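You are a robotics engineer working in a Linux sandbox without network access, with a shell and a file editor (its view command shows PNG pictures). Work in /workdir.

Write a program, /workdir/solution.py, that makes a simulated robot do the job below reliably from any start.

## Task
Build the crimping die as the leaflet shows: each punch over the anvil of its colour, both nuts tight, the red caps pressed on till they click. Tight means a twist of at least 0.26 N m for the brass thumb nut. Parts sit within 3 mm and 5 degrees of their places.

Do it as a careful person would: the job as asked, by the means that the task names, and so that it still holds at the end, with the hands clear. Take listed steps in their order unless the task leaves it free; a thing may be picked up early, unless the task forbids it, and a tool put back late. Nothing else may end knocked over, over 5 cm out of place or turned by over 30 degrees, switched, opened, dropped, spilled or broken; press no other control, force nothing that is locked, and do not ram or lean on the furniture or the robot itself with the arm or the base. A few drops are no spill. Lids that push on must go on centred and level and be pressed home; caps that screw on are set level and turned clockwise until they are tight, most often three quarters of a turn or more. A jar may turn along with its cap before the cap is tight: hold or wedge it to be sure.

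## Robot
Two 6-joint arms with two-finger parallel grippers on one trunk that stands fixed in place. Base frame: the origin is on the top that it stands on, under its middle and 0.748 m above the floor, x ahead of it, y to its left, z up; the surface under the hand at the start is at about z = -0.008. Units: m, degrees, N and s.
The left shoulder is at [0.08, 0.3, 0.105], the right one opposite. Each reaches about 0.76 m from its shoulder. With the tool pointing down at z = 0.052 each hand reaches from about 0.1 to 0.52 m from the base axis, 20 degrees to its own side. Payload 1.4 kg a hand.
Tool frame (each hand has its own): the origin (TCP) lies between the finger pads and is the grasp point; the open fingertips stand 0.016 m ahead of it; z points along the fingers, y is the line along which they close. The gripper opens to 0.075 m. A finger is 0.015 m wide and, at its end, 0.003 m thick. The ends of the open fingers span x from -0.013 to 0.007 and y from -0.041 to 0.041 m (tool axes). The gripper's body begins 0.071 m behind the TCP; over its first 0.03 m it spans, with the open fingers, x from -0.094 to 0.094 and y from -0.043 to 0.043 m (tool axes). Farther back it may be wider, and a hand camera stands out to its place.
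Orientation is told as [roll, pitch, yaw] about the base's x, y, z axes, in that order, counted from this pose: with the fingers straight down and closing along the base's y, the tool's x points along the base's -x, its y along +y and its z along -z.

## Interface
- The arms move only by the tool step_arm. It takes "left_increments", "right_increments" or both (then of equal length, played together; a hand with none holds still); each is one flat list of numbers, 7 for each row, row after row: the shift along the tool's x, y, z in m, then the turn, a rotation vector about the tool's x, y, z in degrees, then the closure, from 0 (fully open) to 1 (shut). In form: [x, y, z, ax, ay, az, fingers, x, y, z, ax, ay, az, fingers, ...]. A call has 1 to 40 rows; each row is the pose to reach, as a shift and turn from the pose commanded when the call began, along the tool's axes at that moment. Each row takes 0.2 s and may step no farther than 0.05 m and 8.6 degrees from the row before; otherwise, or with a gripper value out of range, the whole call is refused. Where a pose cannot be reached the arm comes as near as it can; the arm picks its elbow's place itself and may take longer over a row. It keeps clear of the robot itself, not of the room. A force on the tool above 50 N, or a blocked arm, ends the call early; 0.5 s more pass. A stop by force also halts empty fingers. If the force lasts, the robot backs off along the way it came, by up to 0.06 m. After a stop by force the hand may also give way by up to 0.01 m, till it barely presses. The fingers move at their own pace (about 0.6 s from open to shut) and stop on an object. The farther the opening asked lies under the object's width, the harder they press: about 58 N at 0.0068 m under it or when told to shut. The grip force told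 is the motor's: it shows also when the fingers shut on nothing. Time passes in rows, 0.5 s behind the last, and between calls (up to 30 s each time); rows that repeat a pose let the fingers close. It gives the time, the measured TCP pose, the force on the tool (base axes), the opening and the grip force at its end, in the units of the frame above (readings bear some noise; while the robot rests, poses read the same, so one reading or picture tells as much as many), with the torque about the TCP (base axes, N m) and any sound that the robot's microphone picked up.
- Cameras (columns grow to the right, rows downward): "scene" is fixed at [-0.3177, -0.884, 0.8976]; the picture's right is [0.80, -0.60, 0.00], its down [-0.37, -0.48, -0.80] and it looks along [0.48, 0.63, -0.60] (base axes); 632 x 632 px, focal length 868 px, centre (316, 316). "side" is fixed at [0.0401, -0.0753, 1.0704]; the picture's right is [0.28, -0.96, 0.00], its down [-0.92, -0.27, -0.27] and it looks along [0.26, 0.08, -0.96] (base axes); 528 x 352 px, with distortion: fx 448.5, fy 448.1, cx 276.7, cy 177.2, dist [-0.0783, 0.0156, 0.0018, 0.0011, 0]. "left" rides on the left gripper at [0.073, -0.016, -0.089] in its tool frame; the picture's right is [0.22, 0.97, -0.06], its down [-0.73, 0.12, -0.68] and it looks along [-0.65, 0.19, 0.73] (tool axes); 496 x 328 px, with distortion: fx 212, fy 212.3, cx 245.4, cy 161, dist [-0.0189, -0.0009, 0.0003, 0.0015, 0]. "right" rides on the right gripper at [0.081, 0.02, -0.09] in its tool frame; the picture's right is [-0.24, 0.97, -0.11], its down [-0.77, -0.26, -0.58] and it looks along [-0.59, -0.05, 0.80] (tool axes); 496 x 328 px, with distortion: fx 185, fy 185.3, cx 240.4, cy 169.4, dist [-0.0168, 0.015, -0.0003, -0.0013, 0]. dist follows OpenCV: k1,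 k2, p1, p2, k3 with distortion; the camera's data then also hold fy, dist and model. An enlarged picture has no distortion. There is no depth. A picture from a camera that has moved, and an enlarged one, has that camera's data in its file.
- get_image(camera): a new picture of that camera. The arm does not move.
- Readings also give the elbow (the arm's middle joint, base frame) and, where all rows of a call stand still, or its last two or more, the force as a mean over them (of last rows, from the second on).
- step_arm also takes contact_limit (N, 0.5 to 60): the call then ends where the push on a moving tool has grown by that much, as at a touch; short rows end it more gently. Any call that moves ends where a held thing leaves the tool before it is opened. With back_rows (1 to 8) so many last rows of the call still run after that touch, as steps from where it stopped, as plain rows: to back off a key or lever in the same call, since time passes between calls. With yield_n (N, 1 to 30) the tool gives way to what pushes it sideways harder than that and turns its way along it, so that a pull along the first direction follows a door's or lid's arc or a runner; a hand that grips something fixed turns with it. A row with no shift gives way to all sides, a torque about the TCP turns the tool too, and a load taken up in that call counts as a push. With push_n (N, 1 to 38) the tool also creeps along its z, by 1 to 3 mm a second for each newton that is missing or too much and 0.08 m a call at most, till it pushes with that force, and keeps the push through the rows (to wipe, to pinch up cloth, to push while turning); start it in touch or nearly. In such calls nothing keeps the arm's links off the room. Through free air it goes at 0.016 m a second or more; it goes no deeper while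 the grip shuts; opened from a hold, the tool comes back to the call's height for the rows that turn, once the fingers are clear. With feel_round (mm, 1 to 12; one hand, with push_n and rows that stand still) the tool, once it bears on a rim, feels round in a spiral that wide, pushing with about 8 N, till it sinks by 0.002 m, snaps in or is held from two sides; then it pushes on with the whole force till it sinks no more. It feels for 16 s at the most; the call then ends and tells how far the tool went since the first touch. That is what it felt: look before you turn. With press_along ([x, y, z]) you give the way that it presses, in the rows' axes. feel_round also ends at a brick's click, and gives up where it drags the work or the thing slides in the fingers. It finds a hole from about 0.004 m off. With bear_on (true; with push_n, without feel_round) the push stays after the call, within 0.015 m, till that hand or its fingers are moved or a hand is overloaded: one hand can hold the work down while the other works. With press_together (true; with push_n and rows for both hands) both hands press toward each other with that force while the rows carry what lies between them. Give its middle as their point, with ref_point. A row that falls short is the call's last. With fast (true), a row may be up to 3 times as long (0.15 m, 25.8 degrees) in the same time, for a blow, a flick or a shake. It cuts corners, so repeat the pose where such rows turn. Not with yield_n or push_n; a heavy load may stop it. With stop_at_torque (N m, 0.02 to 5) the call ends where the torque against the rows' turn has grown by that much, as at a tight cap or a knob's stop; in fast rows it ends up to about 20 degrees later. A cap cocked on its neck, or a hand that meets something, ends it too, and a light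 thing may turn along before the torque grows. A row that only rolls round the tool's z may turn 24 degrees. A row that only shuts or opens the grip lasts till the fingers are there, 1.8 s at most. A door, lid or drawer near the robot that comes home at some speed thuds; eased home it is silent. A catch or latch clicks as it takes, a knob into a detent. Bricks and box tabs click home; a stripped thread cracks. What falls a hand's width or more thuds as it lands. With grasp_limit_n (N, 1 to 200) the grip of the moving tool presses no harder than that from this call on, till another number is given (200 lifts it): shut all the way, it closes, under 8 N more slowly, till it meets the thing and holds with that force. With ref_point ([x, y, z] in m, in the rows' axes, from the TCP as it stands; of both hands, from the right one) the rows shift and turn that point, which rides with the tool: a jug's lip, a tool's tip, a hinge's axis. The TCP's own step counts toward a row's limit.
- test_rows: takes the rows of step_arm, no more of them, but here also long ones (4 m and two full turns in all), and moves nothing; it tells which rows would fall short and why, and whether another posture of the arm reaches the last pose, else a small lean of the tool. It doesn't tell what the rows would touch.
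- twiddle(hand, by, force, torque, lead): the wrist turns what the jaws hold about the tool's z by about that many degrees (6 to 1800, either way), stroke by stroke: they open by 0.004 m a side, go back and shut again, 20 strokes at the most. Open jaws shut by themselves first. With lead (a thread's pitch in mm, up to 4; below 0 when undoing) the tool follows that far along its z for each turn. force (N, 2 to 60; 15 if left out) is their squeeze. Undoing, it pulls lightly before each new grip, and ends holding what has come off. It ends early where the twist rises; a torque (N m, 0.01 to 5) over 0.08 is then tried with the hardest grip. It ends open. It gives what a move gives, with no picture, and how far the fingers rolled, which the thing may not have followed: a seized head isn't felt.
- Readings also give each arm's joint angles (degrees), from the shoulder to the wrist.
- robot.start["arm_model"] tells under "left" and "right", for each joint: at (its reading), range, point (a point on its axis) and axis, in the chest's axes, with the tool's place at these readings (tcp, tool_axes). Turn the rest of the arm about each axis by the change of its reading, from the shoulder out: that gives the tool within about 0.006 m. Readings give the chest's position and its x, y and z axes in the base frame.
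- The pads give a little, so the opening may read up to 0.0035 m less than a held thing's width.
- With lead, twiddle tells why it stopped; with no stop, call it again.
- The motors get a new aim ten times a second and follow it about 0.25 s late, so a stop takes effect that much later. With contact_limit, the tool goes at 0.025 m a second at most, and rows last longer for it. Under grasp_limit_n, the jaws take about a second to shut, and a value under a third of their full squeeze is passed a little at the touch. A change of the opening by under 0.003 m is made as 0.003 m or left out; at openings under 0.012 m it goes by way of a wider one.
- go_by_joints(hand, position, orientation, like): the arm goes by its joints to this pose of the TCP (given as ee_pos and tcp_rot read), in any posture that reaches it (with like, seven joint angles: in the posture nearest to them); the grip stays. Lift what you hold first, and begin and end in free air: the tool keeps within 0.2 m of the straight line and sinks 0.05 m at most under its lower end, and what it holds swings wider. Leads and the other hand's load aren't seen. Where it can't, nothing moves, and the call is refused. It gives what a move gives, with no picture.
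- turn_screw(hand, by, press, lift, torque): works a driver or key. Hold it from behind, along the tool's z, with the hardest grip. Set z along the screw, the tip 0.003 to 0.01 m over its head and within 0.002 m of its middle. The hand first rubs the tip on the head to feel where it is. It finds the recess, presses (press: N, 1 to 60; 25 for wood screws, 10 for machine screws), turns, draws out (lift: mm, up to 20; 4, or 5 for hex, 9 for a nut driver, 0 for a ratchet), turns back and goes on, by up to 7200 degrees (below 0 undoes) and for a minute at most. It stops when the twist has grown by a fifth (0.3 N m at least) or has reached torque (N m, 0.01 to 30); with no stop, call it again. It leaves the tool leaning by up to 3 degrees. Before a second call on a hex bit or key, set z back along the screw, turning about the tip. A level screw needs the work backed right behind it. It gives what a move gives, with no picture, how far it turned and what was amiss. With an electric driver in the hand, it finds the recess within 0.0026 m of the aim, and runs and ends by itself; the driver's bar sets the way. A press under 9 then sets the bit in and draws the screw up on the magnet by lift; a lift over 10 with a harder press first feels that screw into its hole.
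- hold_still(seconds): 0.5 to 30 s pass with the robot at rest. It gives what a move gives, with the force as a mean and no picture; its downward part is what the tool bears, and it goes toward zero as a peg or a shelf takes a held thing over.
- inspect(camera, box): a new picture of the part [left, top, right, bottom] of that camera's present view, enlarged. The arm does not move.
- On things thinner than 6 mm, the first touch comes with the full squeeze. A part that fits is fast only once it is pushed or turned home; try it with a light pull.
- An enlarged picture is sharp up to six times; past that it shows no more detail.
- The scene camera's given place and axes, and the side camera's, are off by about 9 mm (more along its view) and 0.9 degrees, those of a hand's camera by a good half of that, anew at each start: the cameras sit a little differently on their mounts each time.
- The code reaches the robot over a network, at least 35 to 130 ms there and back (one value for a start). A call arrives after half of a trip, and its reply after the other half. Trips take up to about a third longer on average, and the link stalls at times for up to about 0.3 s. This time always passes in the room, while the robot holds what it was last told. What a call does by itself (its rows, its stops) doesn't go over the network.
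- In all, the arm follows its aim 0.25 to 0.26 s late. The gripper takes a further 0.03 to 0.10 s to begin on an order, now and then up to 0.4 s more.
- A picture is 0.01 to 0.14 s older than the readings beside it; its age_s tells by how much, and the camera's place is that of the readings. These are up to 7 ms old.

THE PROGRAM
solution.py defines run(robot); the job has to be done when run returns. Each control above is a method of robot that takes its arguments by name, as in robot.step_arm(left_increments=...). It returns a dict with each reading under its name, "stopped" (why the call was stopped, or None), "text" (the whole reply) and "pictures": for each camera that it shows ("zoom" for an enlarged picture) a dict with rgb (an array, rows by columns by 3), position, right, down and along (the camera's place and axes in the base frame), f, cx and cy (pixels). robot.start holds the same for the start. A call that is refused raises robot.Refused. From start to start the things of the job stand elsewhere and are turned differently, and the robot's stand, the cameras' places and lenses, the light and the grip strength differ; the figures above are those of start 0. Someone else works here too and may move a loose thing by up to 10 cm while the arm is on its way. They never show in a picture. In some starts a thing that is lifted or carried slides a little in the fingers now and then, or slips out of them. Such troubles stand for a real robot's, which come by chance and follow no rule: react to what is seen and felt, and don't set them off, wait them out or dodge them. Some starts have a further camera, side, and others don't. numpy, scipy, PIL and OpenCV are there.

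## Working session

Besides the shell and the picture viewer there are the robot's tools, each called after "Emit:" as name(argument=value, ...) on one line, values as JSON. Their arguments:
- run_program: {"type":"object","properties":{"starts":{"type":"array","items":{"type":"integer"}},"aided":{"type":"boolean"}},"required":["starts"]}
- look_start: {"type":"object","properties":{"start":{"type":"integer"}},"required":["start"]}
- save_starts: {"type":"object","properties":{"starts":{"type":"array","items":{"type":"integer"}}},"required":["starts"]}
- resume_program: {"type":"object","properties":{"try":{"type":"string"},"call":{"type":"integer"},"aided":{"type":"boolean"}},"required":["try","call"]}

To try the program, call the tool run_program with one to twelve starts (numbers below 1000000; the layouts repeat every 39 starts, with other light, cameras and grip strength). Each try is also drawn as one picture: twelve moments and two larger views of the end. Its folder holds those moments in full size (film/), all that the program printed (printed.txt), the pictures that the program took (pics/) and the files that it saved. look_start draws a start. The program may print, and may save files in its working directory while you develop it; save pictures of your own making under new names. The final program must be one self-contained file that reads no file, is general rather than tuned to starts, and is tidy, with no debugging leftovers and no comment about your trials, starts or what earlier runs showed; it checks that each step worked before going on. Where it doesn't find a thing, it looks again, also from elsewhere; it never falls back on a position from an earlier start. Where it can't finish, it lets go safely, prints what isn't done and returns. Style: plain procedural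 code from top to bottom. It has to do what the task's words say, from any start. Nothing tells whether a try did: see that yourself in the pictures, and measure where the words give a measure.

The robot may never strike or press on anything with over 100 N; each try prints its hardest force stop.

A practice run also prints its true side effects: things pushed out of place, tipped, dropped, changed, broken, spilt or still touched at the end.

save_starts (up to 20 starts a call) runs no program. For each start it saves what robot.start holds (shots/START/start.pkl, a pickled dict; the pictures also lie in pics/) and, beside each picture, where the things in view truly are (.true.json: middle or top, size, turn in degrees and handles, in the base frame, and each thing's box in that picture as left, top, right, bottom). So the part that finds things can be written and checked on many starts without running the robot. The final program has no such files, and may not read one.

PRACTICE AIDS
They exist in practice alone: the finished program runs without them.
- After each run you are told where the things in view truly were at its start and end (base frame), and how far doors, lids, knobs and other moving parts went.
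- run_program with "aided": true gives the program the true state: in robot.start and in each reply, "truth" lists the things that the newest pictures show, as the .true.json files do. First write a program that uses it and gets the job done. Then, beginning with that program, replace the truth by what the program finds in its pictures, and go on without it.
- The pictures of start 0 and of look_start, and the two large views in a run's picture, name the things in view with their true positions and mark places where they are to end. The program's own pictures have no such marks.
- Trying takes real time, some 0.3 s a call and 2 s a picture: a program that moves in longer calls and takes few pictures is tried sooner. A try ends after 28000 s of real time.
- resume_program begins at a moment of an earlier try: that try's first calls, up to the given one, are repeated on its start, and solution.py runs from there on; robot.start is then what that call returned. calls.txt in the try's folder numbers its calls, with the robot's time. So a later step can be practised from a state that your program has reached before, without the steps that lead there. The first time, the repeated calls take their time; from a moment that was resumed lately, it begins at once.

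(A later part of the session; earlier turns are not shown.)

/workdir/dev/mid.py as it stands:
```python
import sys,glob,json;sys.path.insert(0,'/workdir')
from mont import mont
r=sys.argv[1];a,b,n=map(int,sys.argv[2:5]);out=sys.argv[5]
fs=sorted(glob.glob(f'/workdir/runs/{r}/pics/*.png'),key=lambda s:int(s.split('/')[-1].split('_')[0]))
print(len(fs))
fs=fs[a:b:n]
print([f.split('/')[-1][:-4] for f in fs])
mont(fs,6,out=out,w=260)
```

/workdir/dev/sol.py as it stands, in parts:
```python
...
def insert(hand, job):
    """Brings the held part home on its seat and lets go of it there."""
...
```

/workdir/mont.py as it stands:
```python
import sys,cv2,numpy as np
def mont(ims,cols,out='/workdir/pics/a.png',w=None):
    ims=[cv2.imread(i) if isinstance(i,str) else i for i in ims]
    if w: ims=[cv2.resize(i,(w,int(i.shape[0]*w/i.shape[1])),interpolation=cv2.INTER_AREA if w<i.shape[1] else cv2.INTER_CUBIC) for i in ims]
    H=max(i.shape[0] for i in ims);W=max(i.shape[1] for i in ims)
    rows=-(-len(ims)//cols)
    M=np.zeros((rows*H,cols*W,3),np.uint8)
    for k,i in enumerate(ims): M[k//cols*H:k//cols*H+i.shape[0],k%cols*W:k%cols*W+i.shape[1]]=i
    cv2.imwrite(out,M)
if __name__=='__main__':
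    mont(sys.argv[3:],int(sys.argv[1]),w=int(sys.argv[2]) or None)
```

View /workdir/pics/m27.png

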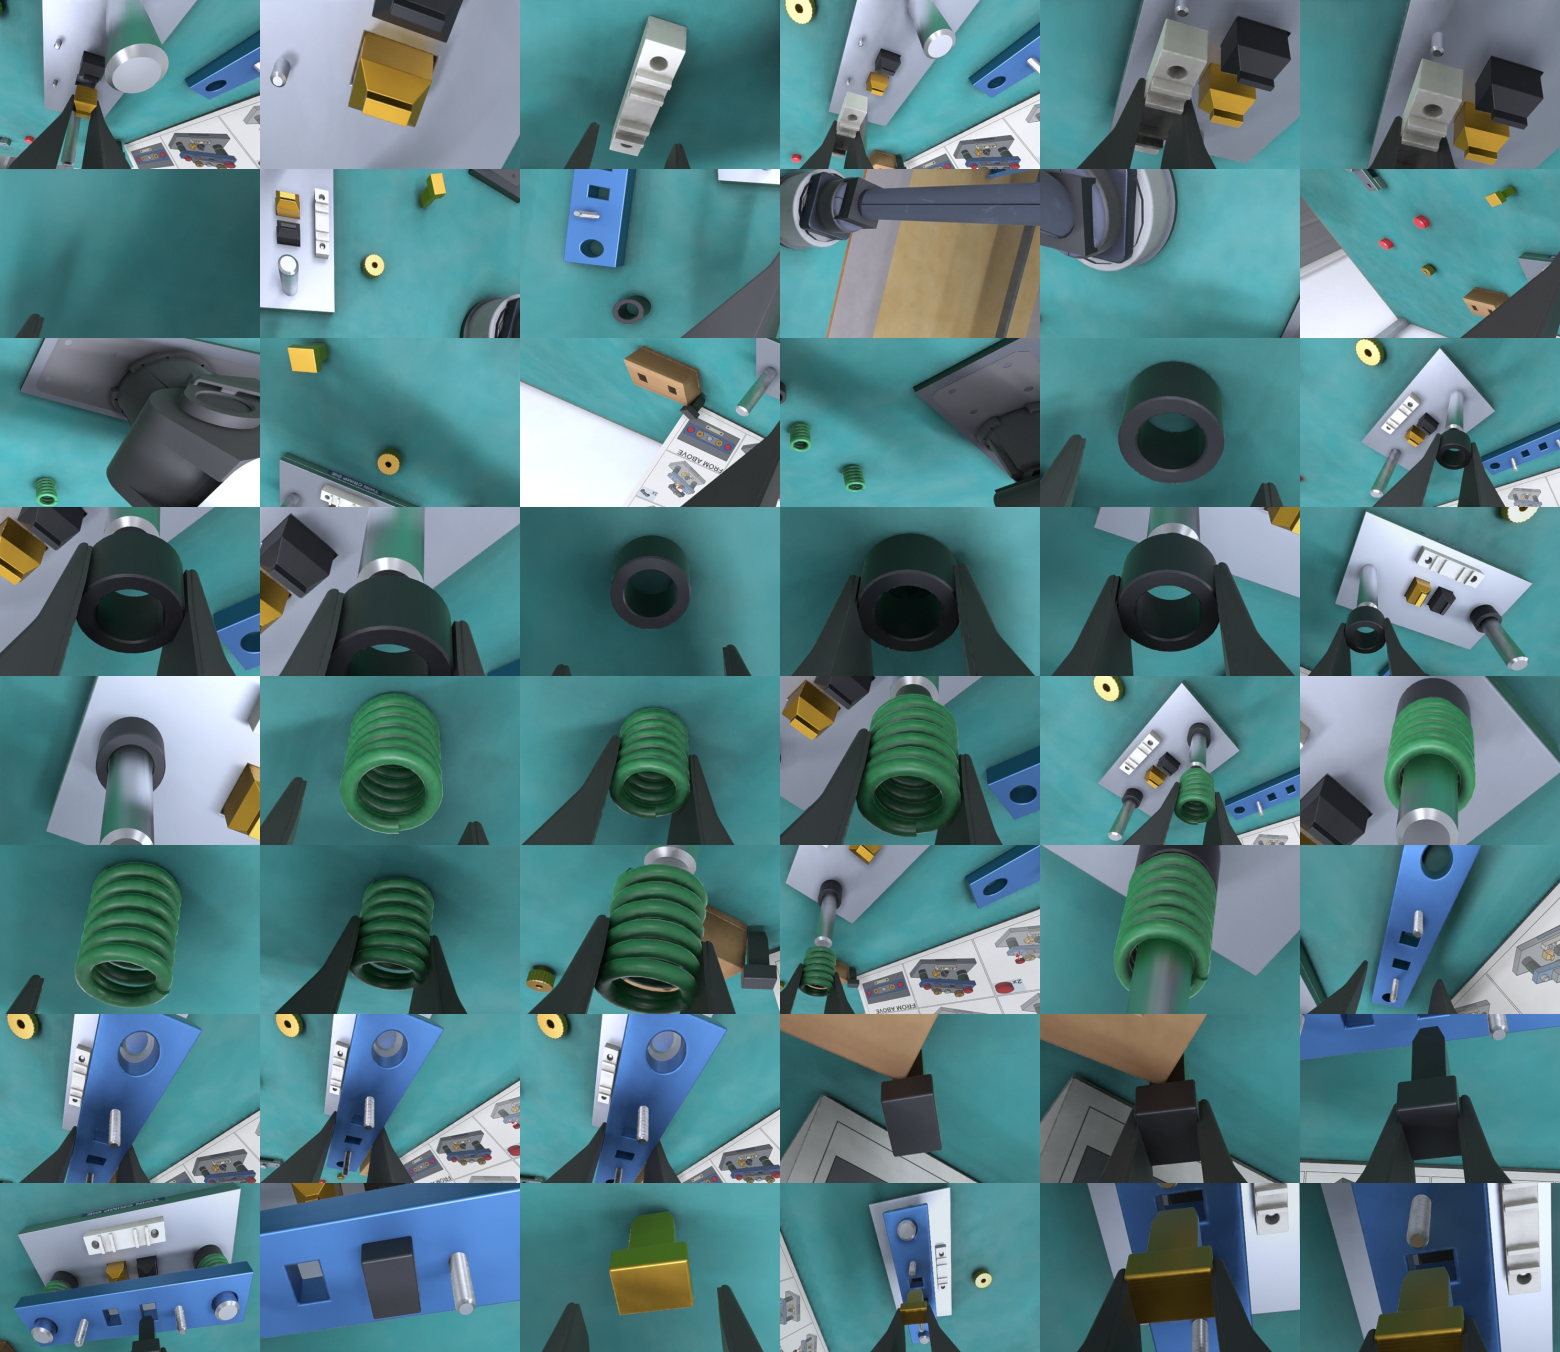

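View /workdir/pics/m29.png

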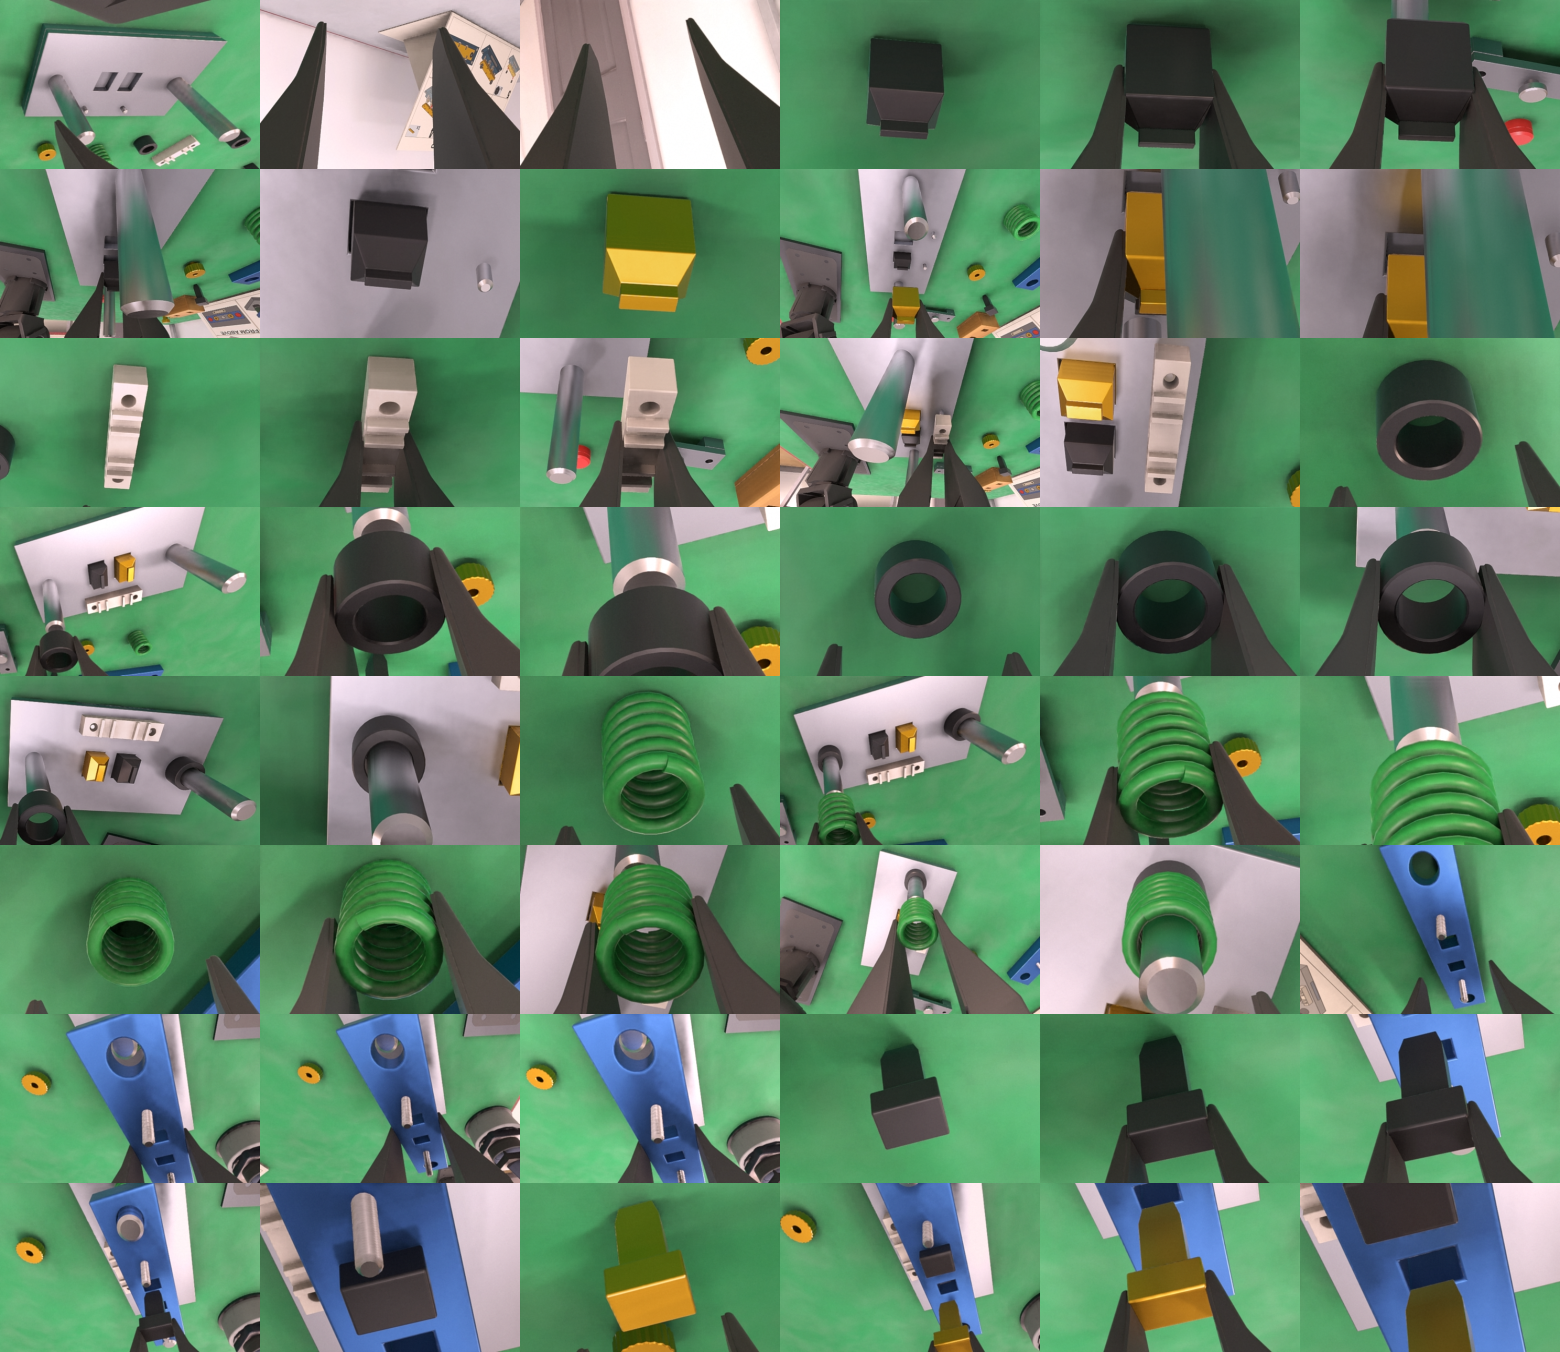

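```bash
cd /workdir && ls runs/059_start29/pics/4[56]*.png; python3 dev/mid.py 059_start31 -80 -50 1 pics/m31.png; python3 dev/mid.py 060_start37 -80 -50 1 pics/m37.png; python3 mont.py 4 370 runs/059_start29/pics/45[2-9]*.png runs/059_start29/pics/46*.png
```

```text
runs/059_start29/pics/450_zoom.png
runs/059_start29/pics/451_zoom.png
runs/059_start29/pics/463_zoom.png
runs/059_start29/pics/466_zoom.png
runs/059_start29/pics/468_zoom.png
403
['622_zoom', '628_zoom', '631_zoom', '632_zoom', '634_zoom', '635_zoom', '636_zoom', '645_zoom', '648_zoom', '650_zoom', '656_zoom', '659_zoom', '660_zoom', '662_zoom', '663_zoom', '664_zoom', '673_zoom', '675_zoom', '677_zoom', '684_zoom', '687_zoom', '688_zoom', '690_zoom', '691_zoom', '692_zoom', '702_zoom', '705_zoom', '707_zoom', '714_zoom', '718_zoom']
327
['497_zoom', '503_zoom', '506_zoom', '507_zoom', '509_zoom', '510_zoom', '511_zoom', '523_zoom', '525_zoom', '527_zoom', '533_zoom', '536_zoom', '537_zoom', '539_zoom', '540_zoom', '541_zoom', '551_zoom', '553_zoom', '555_zoom', '561_zoom', '565_zoom', '566_zoom', '568_zoom', '569_zoom', '570_zoom', '579_zoom', '582_zoom', '584_zoom', '591_zoom', '594_zoom'][ WARN:0@0.007] global loadsave.cpp:275 findDecoder imread_('runs/059_start29/pics/45[2-9]*.png'): can't open/read file: check file path/integrity
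Traceback (most recent call last):
  File "/workdir/mont.py", line 11, in <module>
    mont(sys.argv[3:],int(sys.argv[1]),w=int(sys.argv[2]) or None)
    ~~~~^^^^^^^^^^^^^^^^^^^^^^^^^^^^^^^^^^^^^^^^^^^^^^^^^^^^^^^^^^
  File "/workdir/mont.py", line 4, in mont
    if w: ims=[cv2.resize(i,(w,int(i.shape[0]*w/i.shape[1])),interpolation=cv2.INTER_AREA if w<i.shape[1] else cv2.INTER_CUBIC) for i in ims]
                                   ^^^^^^^
AttributeError: 'NoneType' object has no attribute 'shape'
```

View /workdir/pics/a.png

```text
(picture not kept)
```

View /workdir/pics/m31.png

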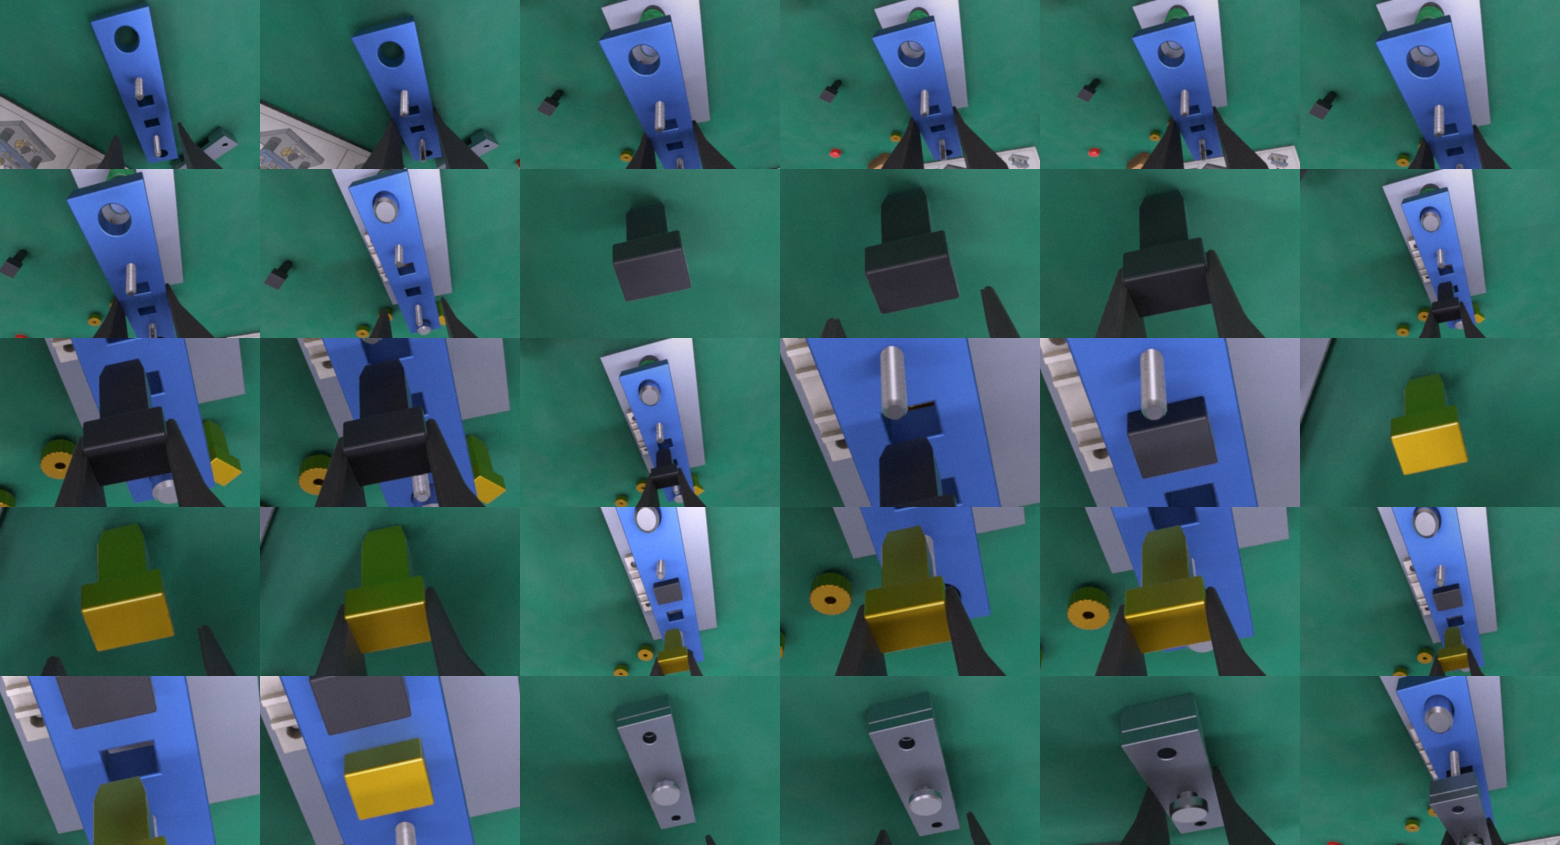

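View /workdir/pics/m37.png

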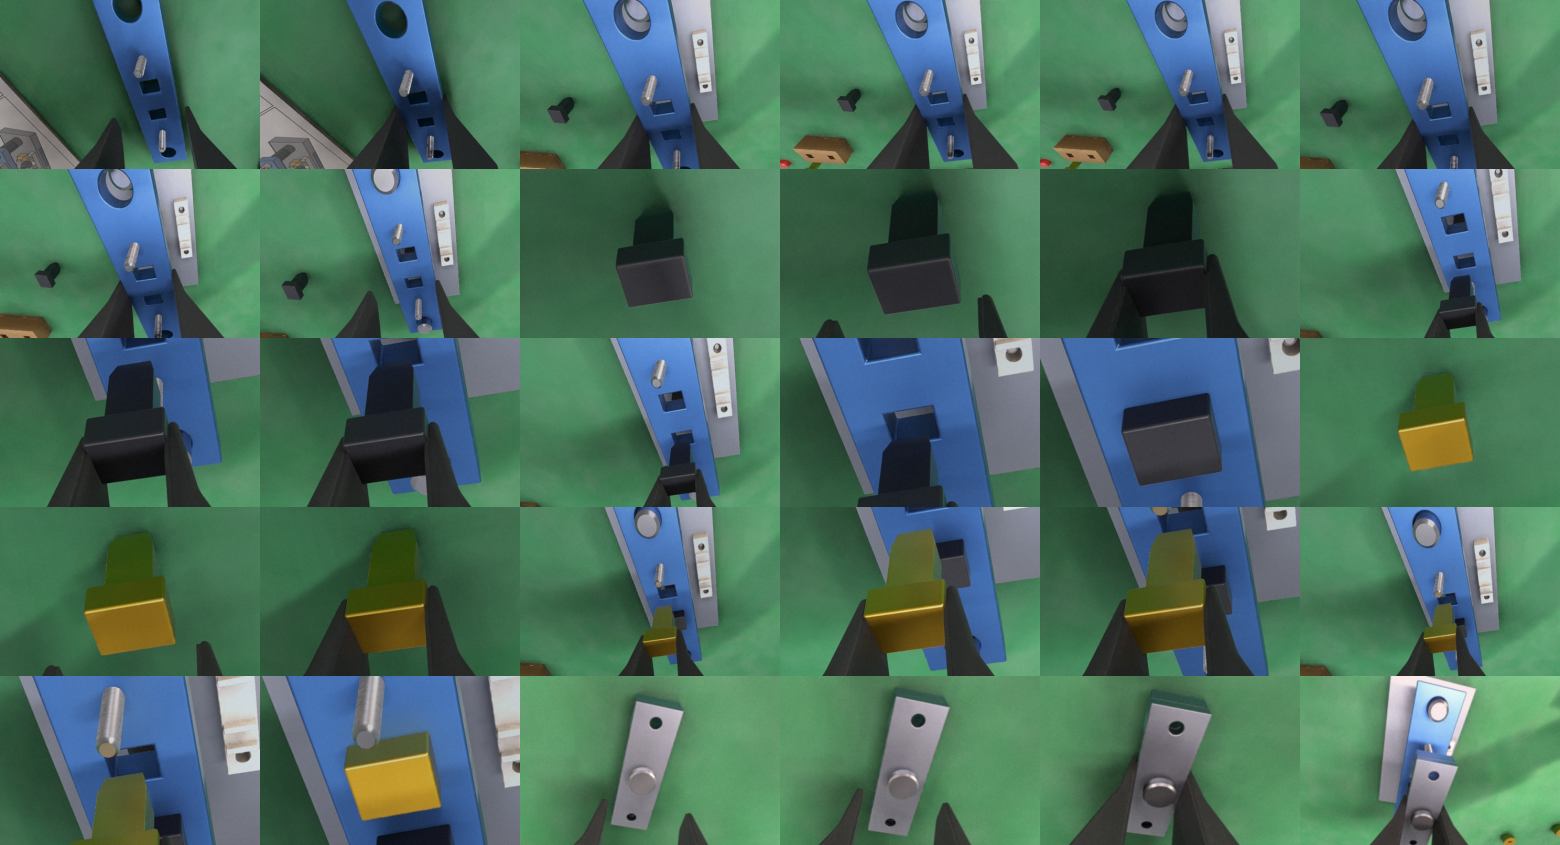

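```bash
cd /workdir && python3 mont.py 3 370 runs/059_start29/pics/451*.png runs/059_start29/pics/463*.png runs/059_start29/pics/496*.png; head -5 runs/059_start30/calls.txt | cut -c1-300; for d in runs/059_* runs/060_*; do echo $d calls $(wc -l < $d/calls.txt) pics $(ls $d/pics/*.png | wc -l) thud $(grep -ci thud $d/calls.txt) click $(grep -ci click $d/calls.txt); done; python3 dev/mid.py 059_start30 -300 -150 3 pics/m30a.png;  python3 dev/mid.py 059_start30 -150 -1 3 pics/m30b.png; python3 dev/mid.py 059_start31 -230 -80 3 pics/m31a.png
```

```text
1 0.8 s go_by_joints
2 2.5 s step_arm
3 3.3 s go_by_joints
4 4.8 s step_arm
5 7.2 s step_arm
runs/059_start27 calls 861 pics 347 thud 0 click 0
runs/059_start28 calls 920 pics 346 thud 0 click 0
runs/059_start29 calls 860 pics 326 thud 0 click 0
runs/059_start30 calls 1189 pics 511 thud 0 click 0
runs/059_start31 calls 1006 pics 403 thud 0 click 0
runs/059_start32 calls 881 pics 353 thud 0 click 0
runs/060_start33 calls 888 pics 327 thud 0 click 0
runs/060_start34 calls 933 pics 348 thud 0 click 0
runs/060_start35 calls 882 pics 326 thud 0 click 0
runs/060_start36 calls 864 pics 327 thud 0 click 0
runs/060_start37 calls 855 pics 327 thud 0 click 0
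runs/060_start38 calls 912 pics 353 thud 0 click 0
511
['341_zoom', '346_zoom', '349_zoom', '354_zoom', '366_zoom', '370_zoom', '381_zoom', '392_zoom', '396_zoom', '412_zoom', '424_zoom', '428_zoom', '446_zoom', '458_zoom', '462_zoom', '478_zoom', '489_zoom', '493_zoom', '508_zoom', '520_zoom', '524_zoom', '540_zoom', '551_zoom', '555_zoom', '587_zoom', '591_zoom', '629_zoom', '658_zoom', '661_zoom', '665_zoom', '676_zoom', '679_zoom', '683_zoom', '686_zoom', '692_zoom', '695_zoom', '705_zoom', '711_zoom', '722_zoom', '733_zoom', '739_zoom', '750_zoom', '762_zoom', '768_zoom', '771_zoom', '775_zoom', '778_zoom', '783_zoom', '786_zoom', '790_zoom']
511
['793_zoom', '797_zoom', '800_zoom', '804_zoom', '807_zoom', '811_zoom', '814_zoom', '819_zoom', '823_zoom', '826_zoom', '830_zoom', '833_zoom', '837_zoom', '840_zoom', '845_zoom', '848_zoom', '852_zoom', '855_zoom', '860_zoom', '863_zoom', '868_zoom', '871_zoom', '876_zoom', '879_zoom', '883_zoom', '886_zoom', '898_zoom', '901_zoom', '905_zoom', '908_zoom', '912_zoom', '915_zoom', '922_zoom', '933_zoom', '937_zoom', '949_zoom', '960_zoom', '964_zoom', '976_zoom', '1051_zoom', '1062_zoom', '1066_zoom', '1078_zoom', '1156_zoom', '1182_zoom', '1193_zoom', '1197_zoom', '1215_zoom', '1227_zoom', '1231_zoom']
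403
['248_zoom', '257_zoom', '263_zoom', '272_zoom', '284_zoom', '288_zoom', '299_zoom', '316_zoom', '319_zoom', '323_zoom', '326_zoom', '331_zoom', '334_zoom', '338_zoom', '350_zoom', '353_zoom', '357_zoom', '367_zoom', '370_zoom', '374_zoom', '377_zoom', '381_zoom', '384_zoom', '396_zoom', '401_zoom', '404_zoom', '415_zoom', '418_zoom', '422_zoom', '425_zoom', '430_zoom', '433_zoom', '438_zoom', '448_zoom', '452_zoom', '464_zoom', '475_zoom', '479_zoom', '493_zoom', '504_zoom', '508_zoom', '525_zoom', '535_zoom', '539_zoom', '559_zoom', '571_zoom', '575_zoom', '592_zoom', '602_zoom', '606_zoom']
```

View /workdir/pics/a.png

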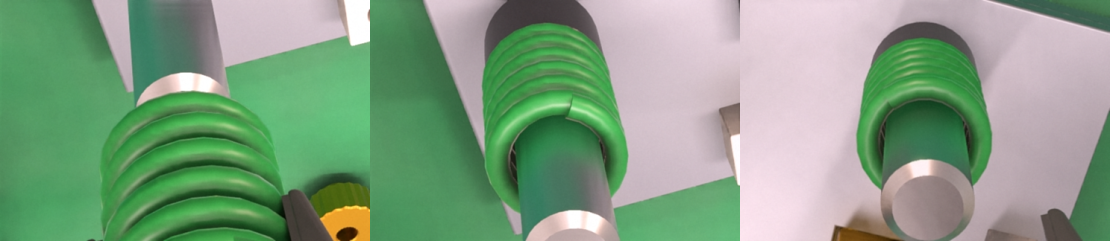

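View /workdir/pics/m30a.png

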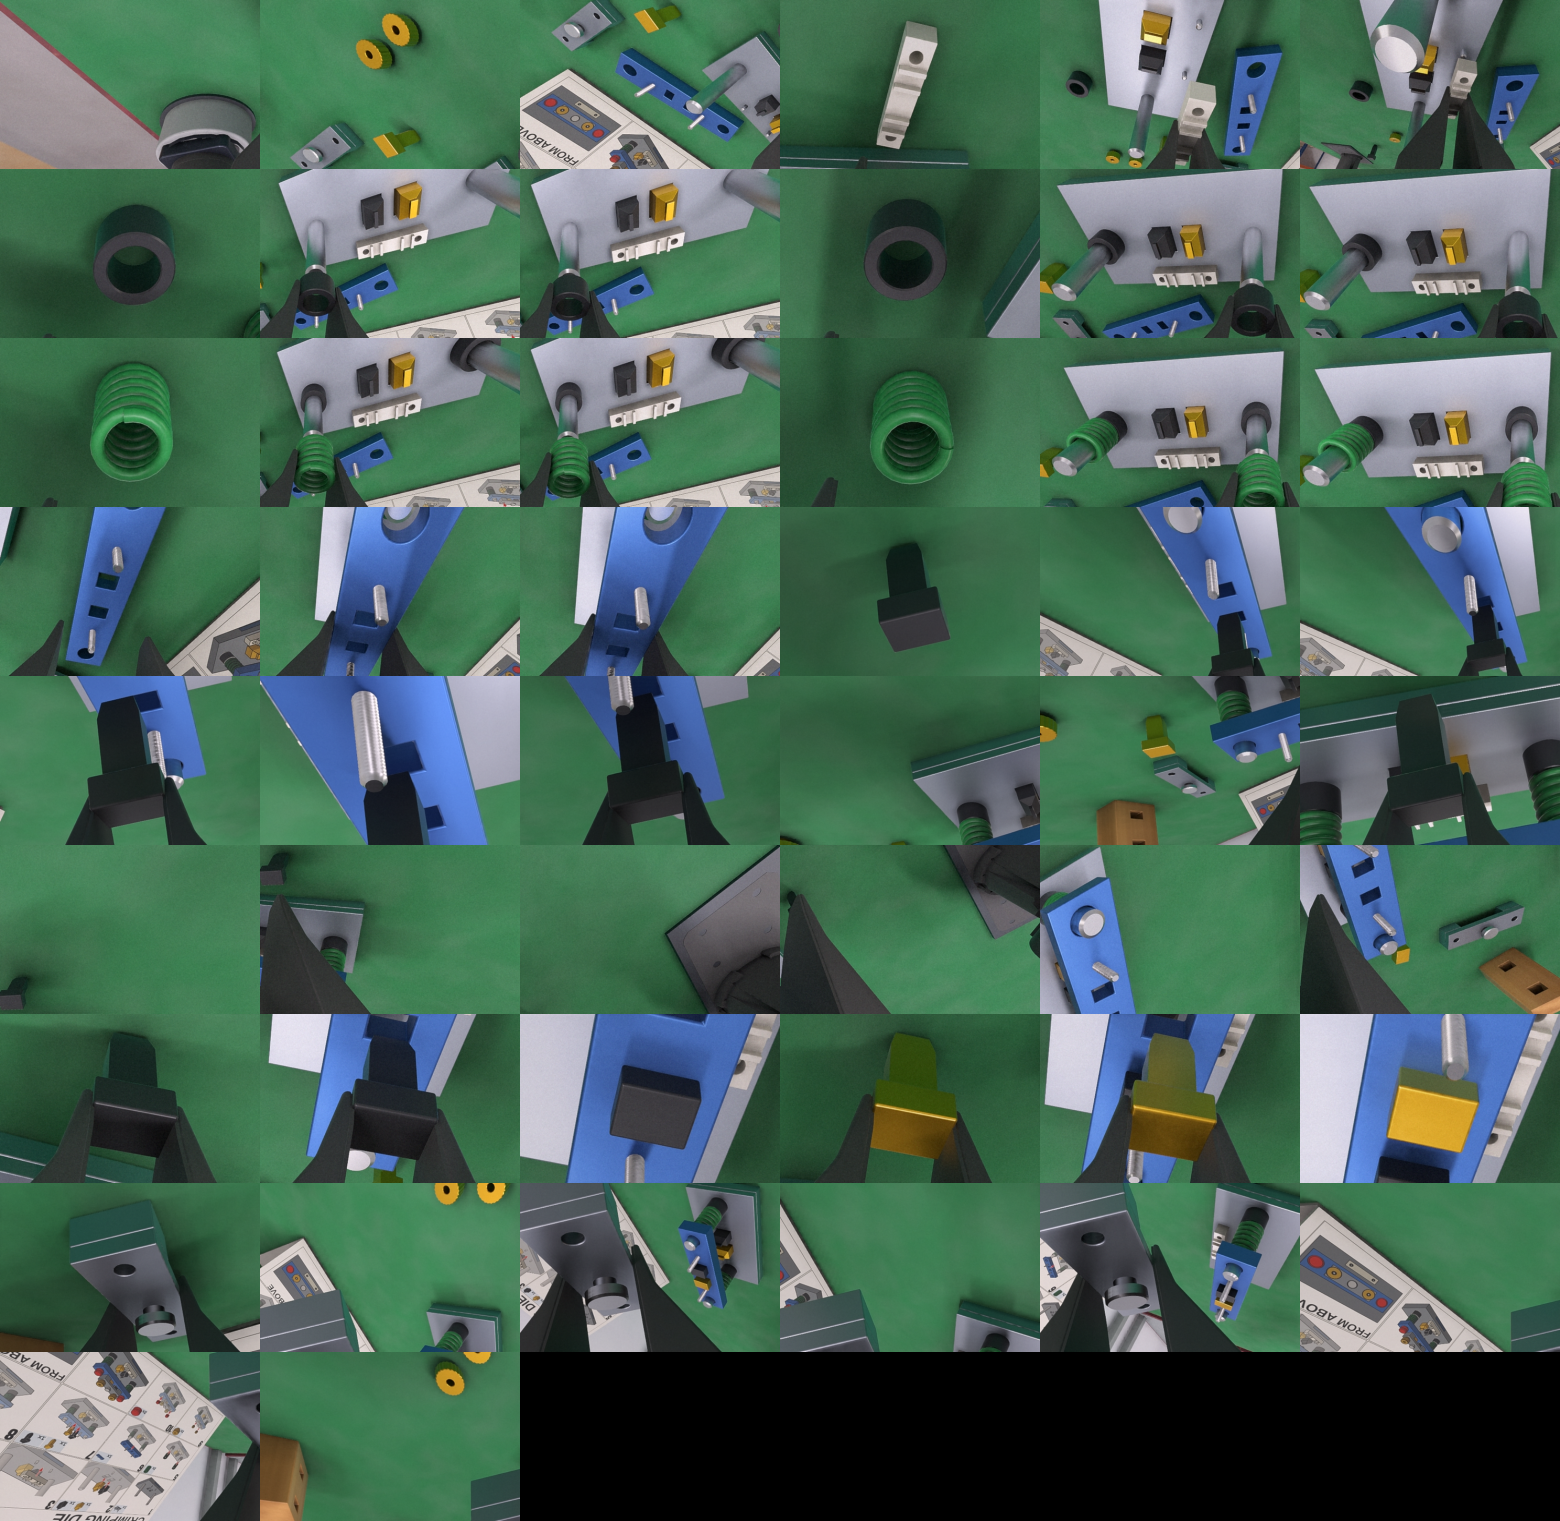

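View /workdir/pics/m30b.png

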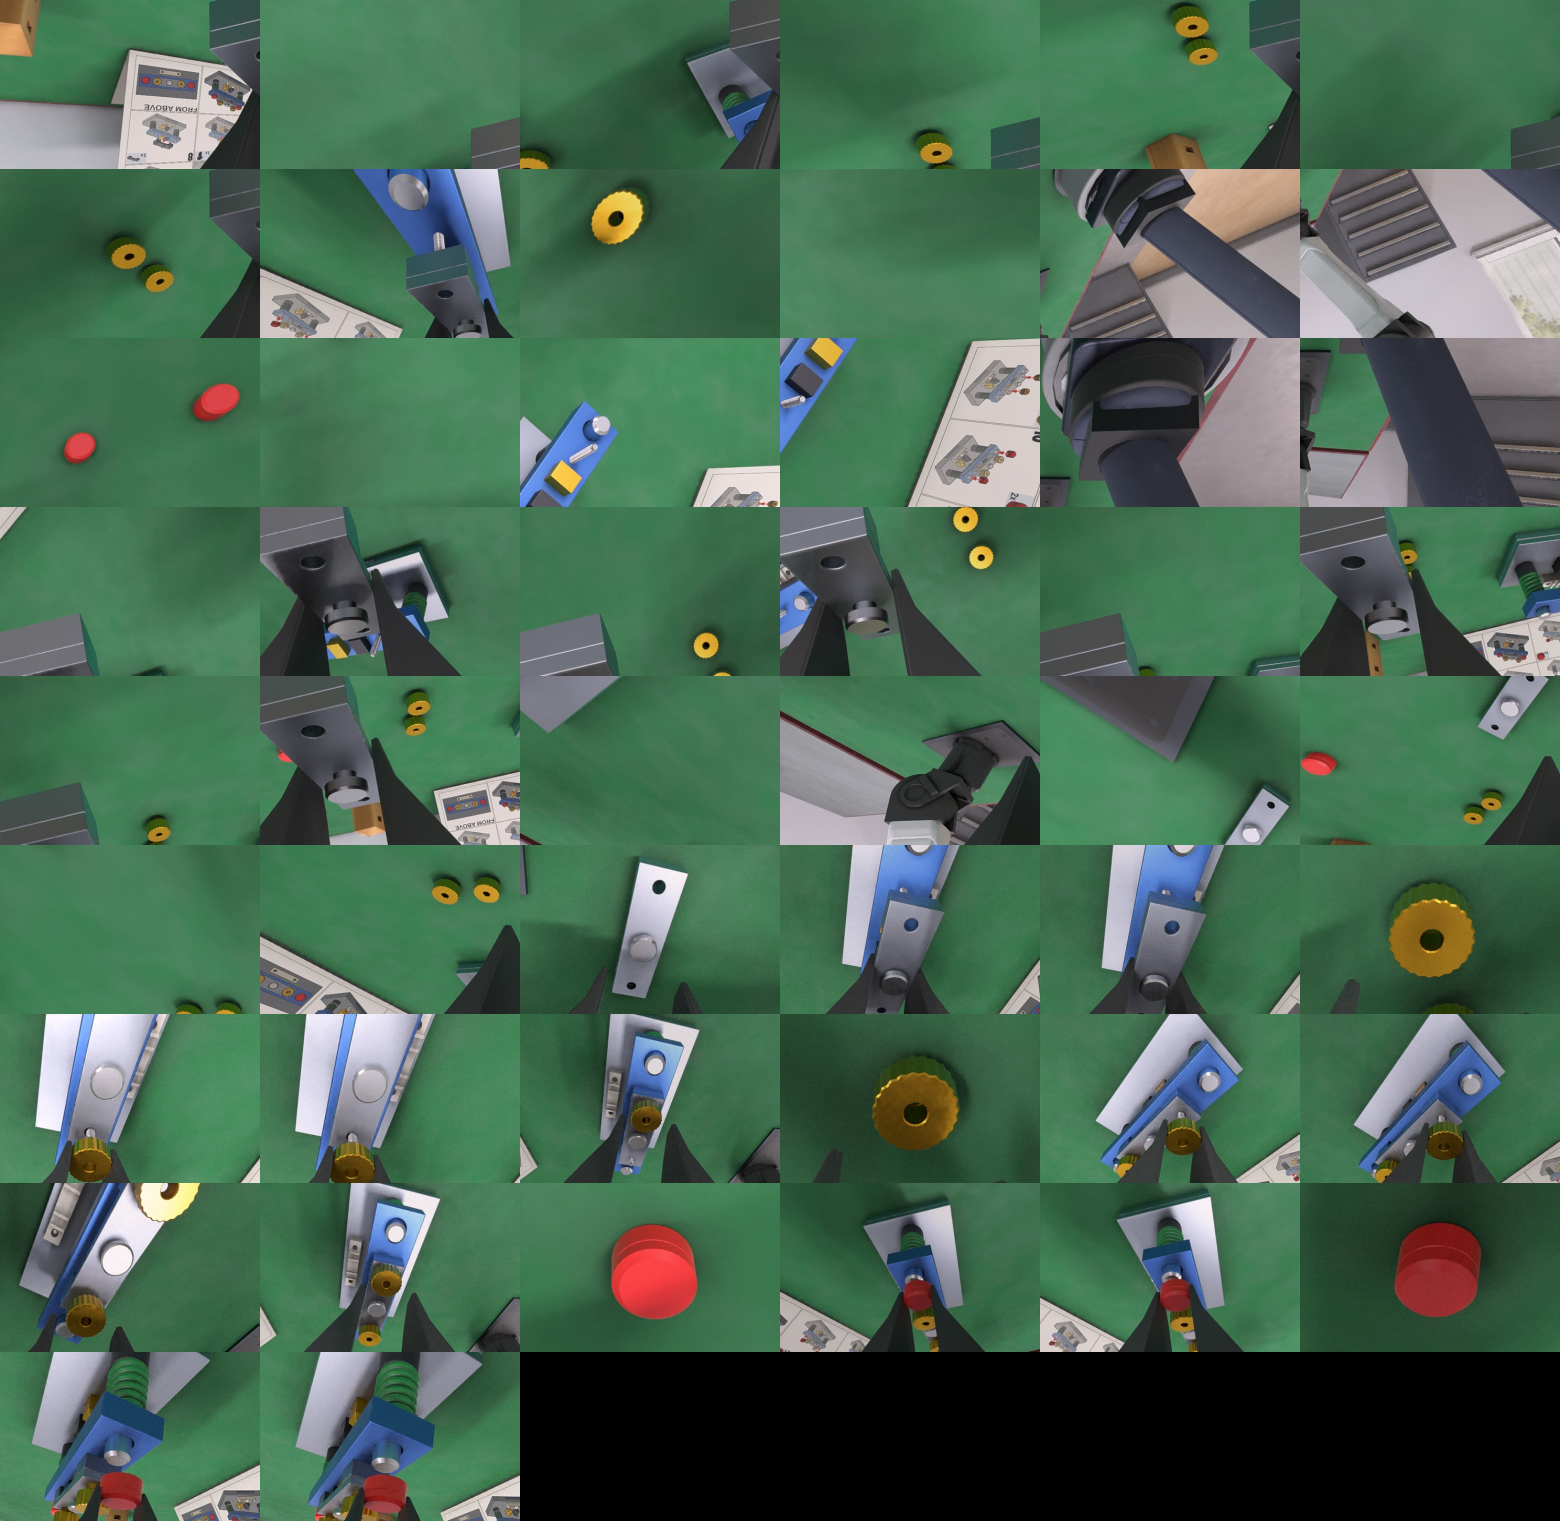

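View /workdir/pics/m31a.png

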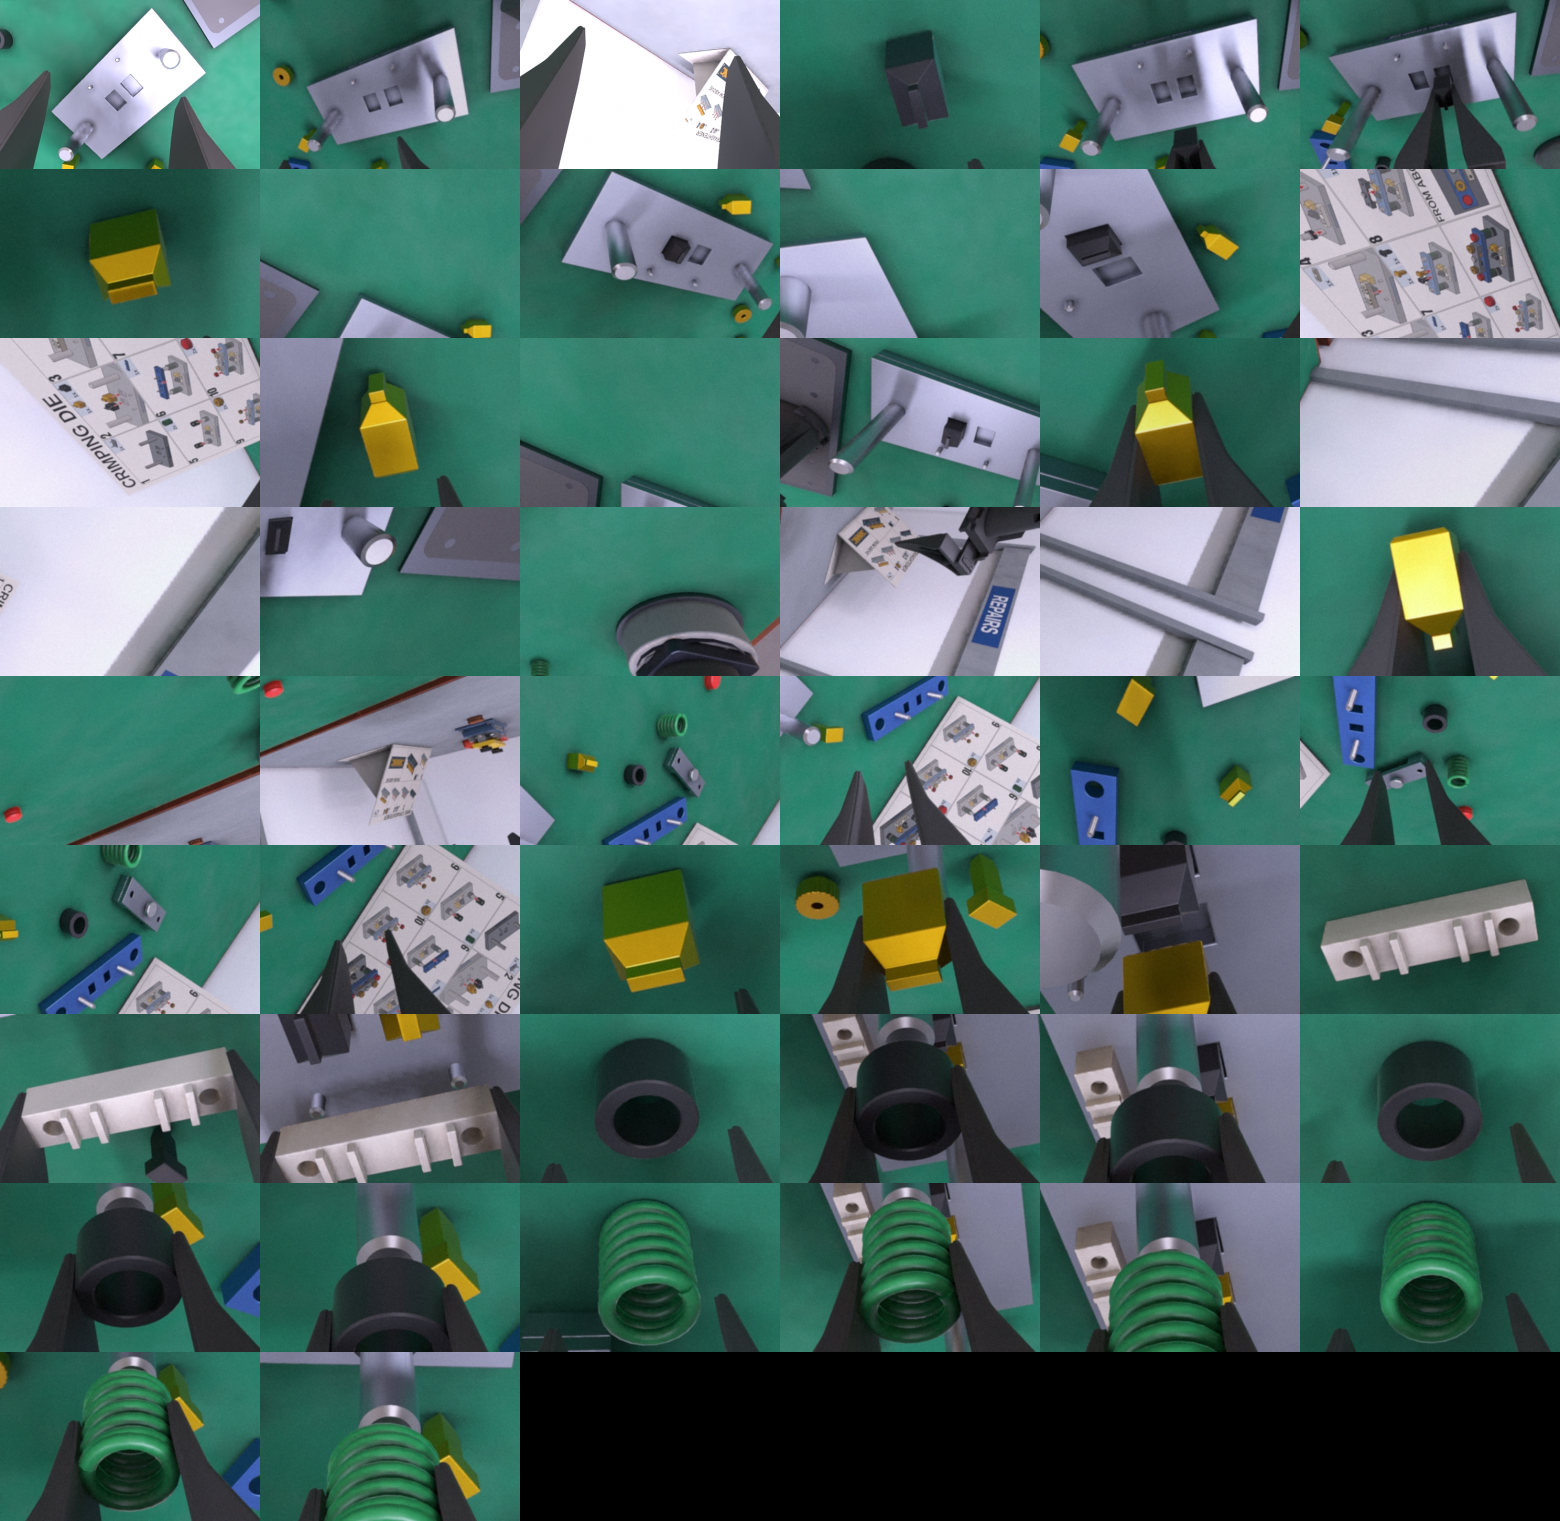

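```bash
cd /workdir && cat > dev/rng.py <<'E'
import sys,glob,cv2;sys.path.insert(0,'/workdir')
from mont import mont
ims=[]
out=sys.argv[1]
for s in sys.argv[2:]:
    r,a,b=s.split(':')
    for f in sorted(glob.glob(f'/workdir/runs/{r}/pics/*.png'),key=lambda s:int(s.split('/')[-1].split('_')[0])):
        n=int(f.split('/')[-1].split('_')[0])
        if int(a)<=n<=int(b):
            i=cv2.imread(f);i=cv2.resize(i,(260,172),interpolation=cv2.INTER_AREA)
            cv2.putText(i,f'{r[-2:]}:{n}',(3,14),0,.5,(0,255,255),1);ims.append(i)
mont(ims,6,out=out)
E
python3 dev/rng.py pics/a.png 059_start31:297:318 059_start30:760:772 059_start30:325:341; sed -n 285,312p runs/059_start31/calls.txt
python3 - <<'E'
import glob
# runs of many pictures after the first survey = searches
for d in sorted(glob.glob('/workdir/runs/059_*')+glob.glob('/workdir/runs/060_*')):
    n=sorted(int(f.split('/')[-1].split('_')[0]) for f in glob.glob(d+'/pics/*.png'))
    g=[[n[0]]]
    for k in n[1:]:
        if k-g[-1][-1]<=3:g[-1].append(k)
        else:g.append([k])
    print(d[-2:],[(x[0],x[-1],len(x)) for x in g if len(x)>=10])
E
```

```text
285 262.8 s inspect
286 262.9 s inspect
287 263.1 s inspect
288 263.2 s inspect
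289 263.3 s inspect
290 265.7 s step_arm
291 265.9 s inspect
292 266.0 s inspect
293 266.1 s inspect
294 266.3 s inspect
295 266.4 s inspect
296 266.5 s inspect
297 270.8 s step_arm
298 270.9 s inspect
299 271.1 s inspect
300 271.2 s inspect
301 271.3 s inspect
302 271.4 s inspect
303 271.6 s inspect
304 277.9 s step_arm
305 278.1 s inspect
306 279.5 s step_arm
307 279.6 s inspect
308 280.7 s step_arm
309 281.9 s step_arm
310 282.7 s step_arm
311 283.9 s step_arm
312 285.1 s step_arm
27 [(9, 59, 42), (63, 106, 36), (112, 162, 42), (166, 208, 36), (363, 387, 20)]
28 [(9, 59, 42), (63, 106, 36), (112, 162, 42), (166, 209, 36), (231, 269, 17), (465, 486, 18)]
29 [(9, 58, 42), (62, 104, 36), (110, 159, 42), (163, 205, 36)]
30 [(8, 58, 42), (62, 104, 36), (110, 159, 42), (163, 205, 36), (251, 272, 10), (331, 356, 20), (674, 686, 12), (762, 889, 102), (898, 917, 18)]
31 [(9, 59, 42), (63, 106, 36), (112, 162, 42), (166, 209, 36), (316, 340, 20), (365, 384, 18), (414, 438, 20)]
32 [(9, 59, 42), (63, 106, 36), (112, 162, 42), (166, 209, 36), (229, 251, 10), (866, 882, 14)]
33 [(9, 59, 42), (63, 106, 36), (112, 162, 42), (166, 209, 36)]
34 [(9, 59, 42), (63, 106, 36), (112, 162, 42), (166, 209, 36), (324, 342, 14)]
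35 [(9, 58, 42), (62, 104, 36), (110, 159, 42), (163, 205, 36)]
36 [(8, 57, 42), (61, 103, 36), (109, 158, 42), (162, 203, 36)]
37 [(9, 59, 42), (63, 106, 36), (112, 162, 42), (166, 209, 36), (254, 275, 10)]
38 [(9, 58, 42), (62, 104, 36), (110, 159, 42), (163, 205, 36), (513, 531, 14)]
```

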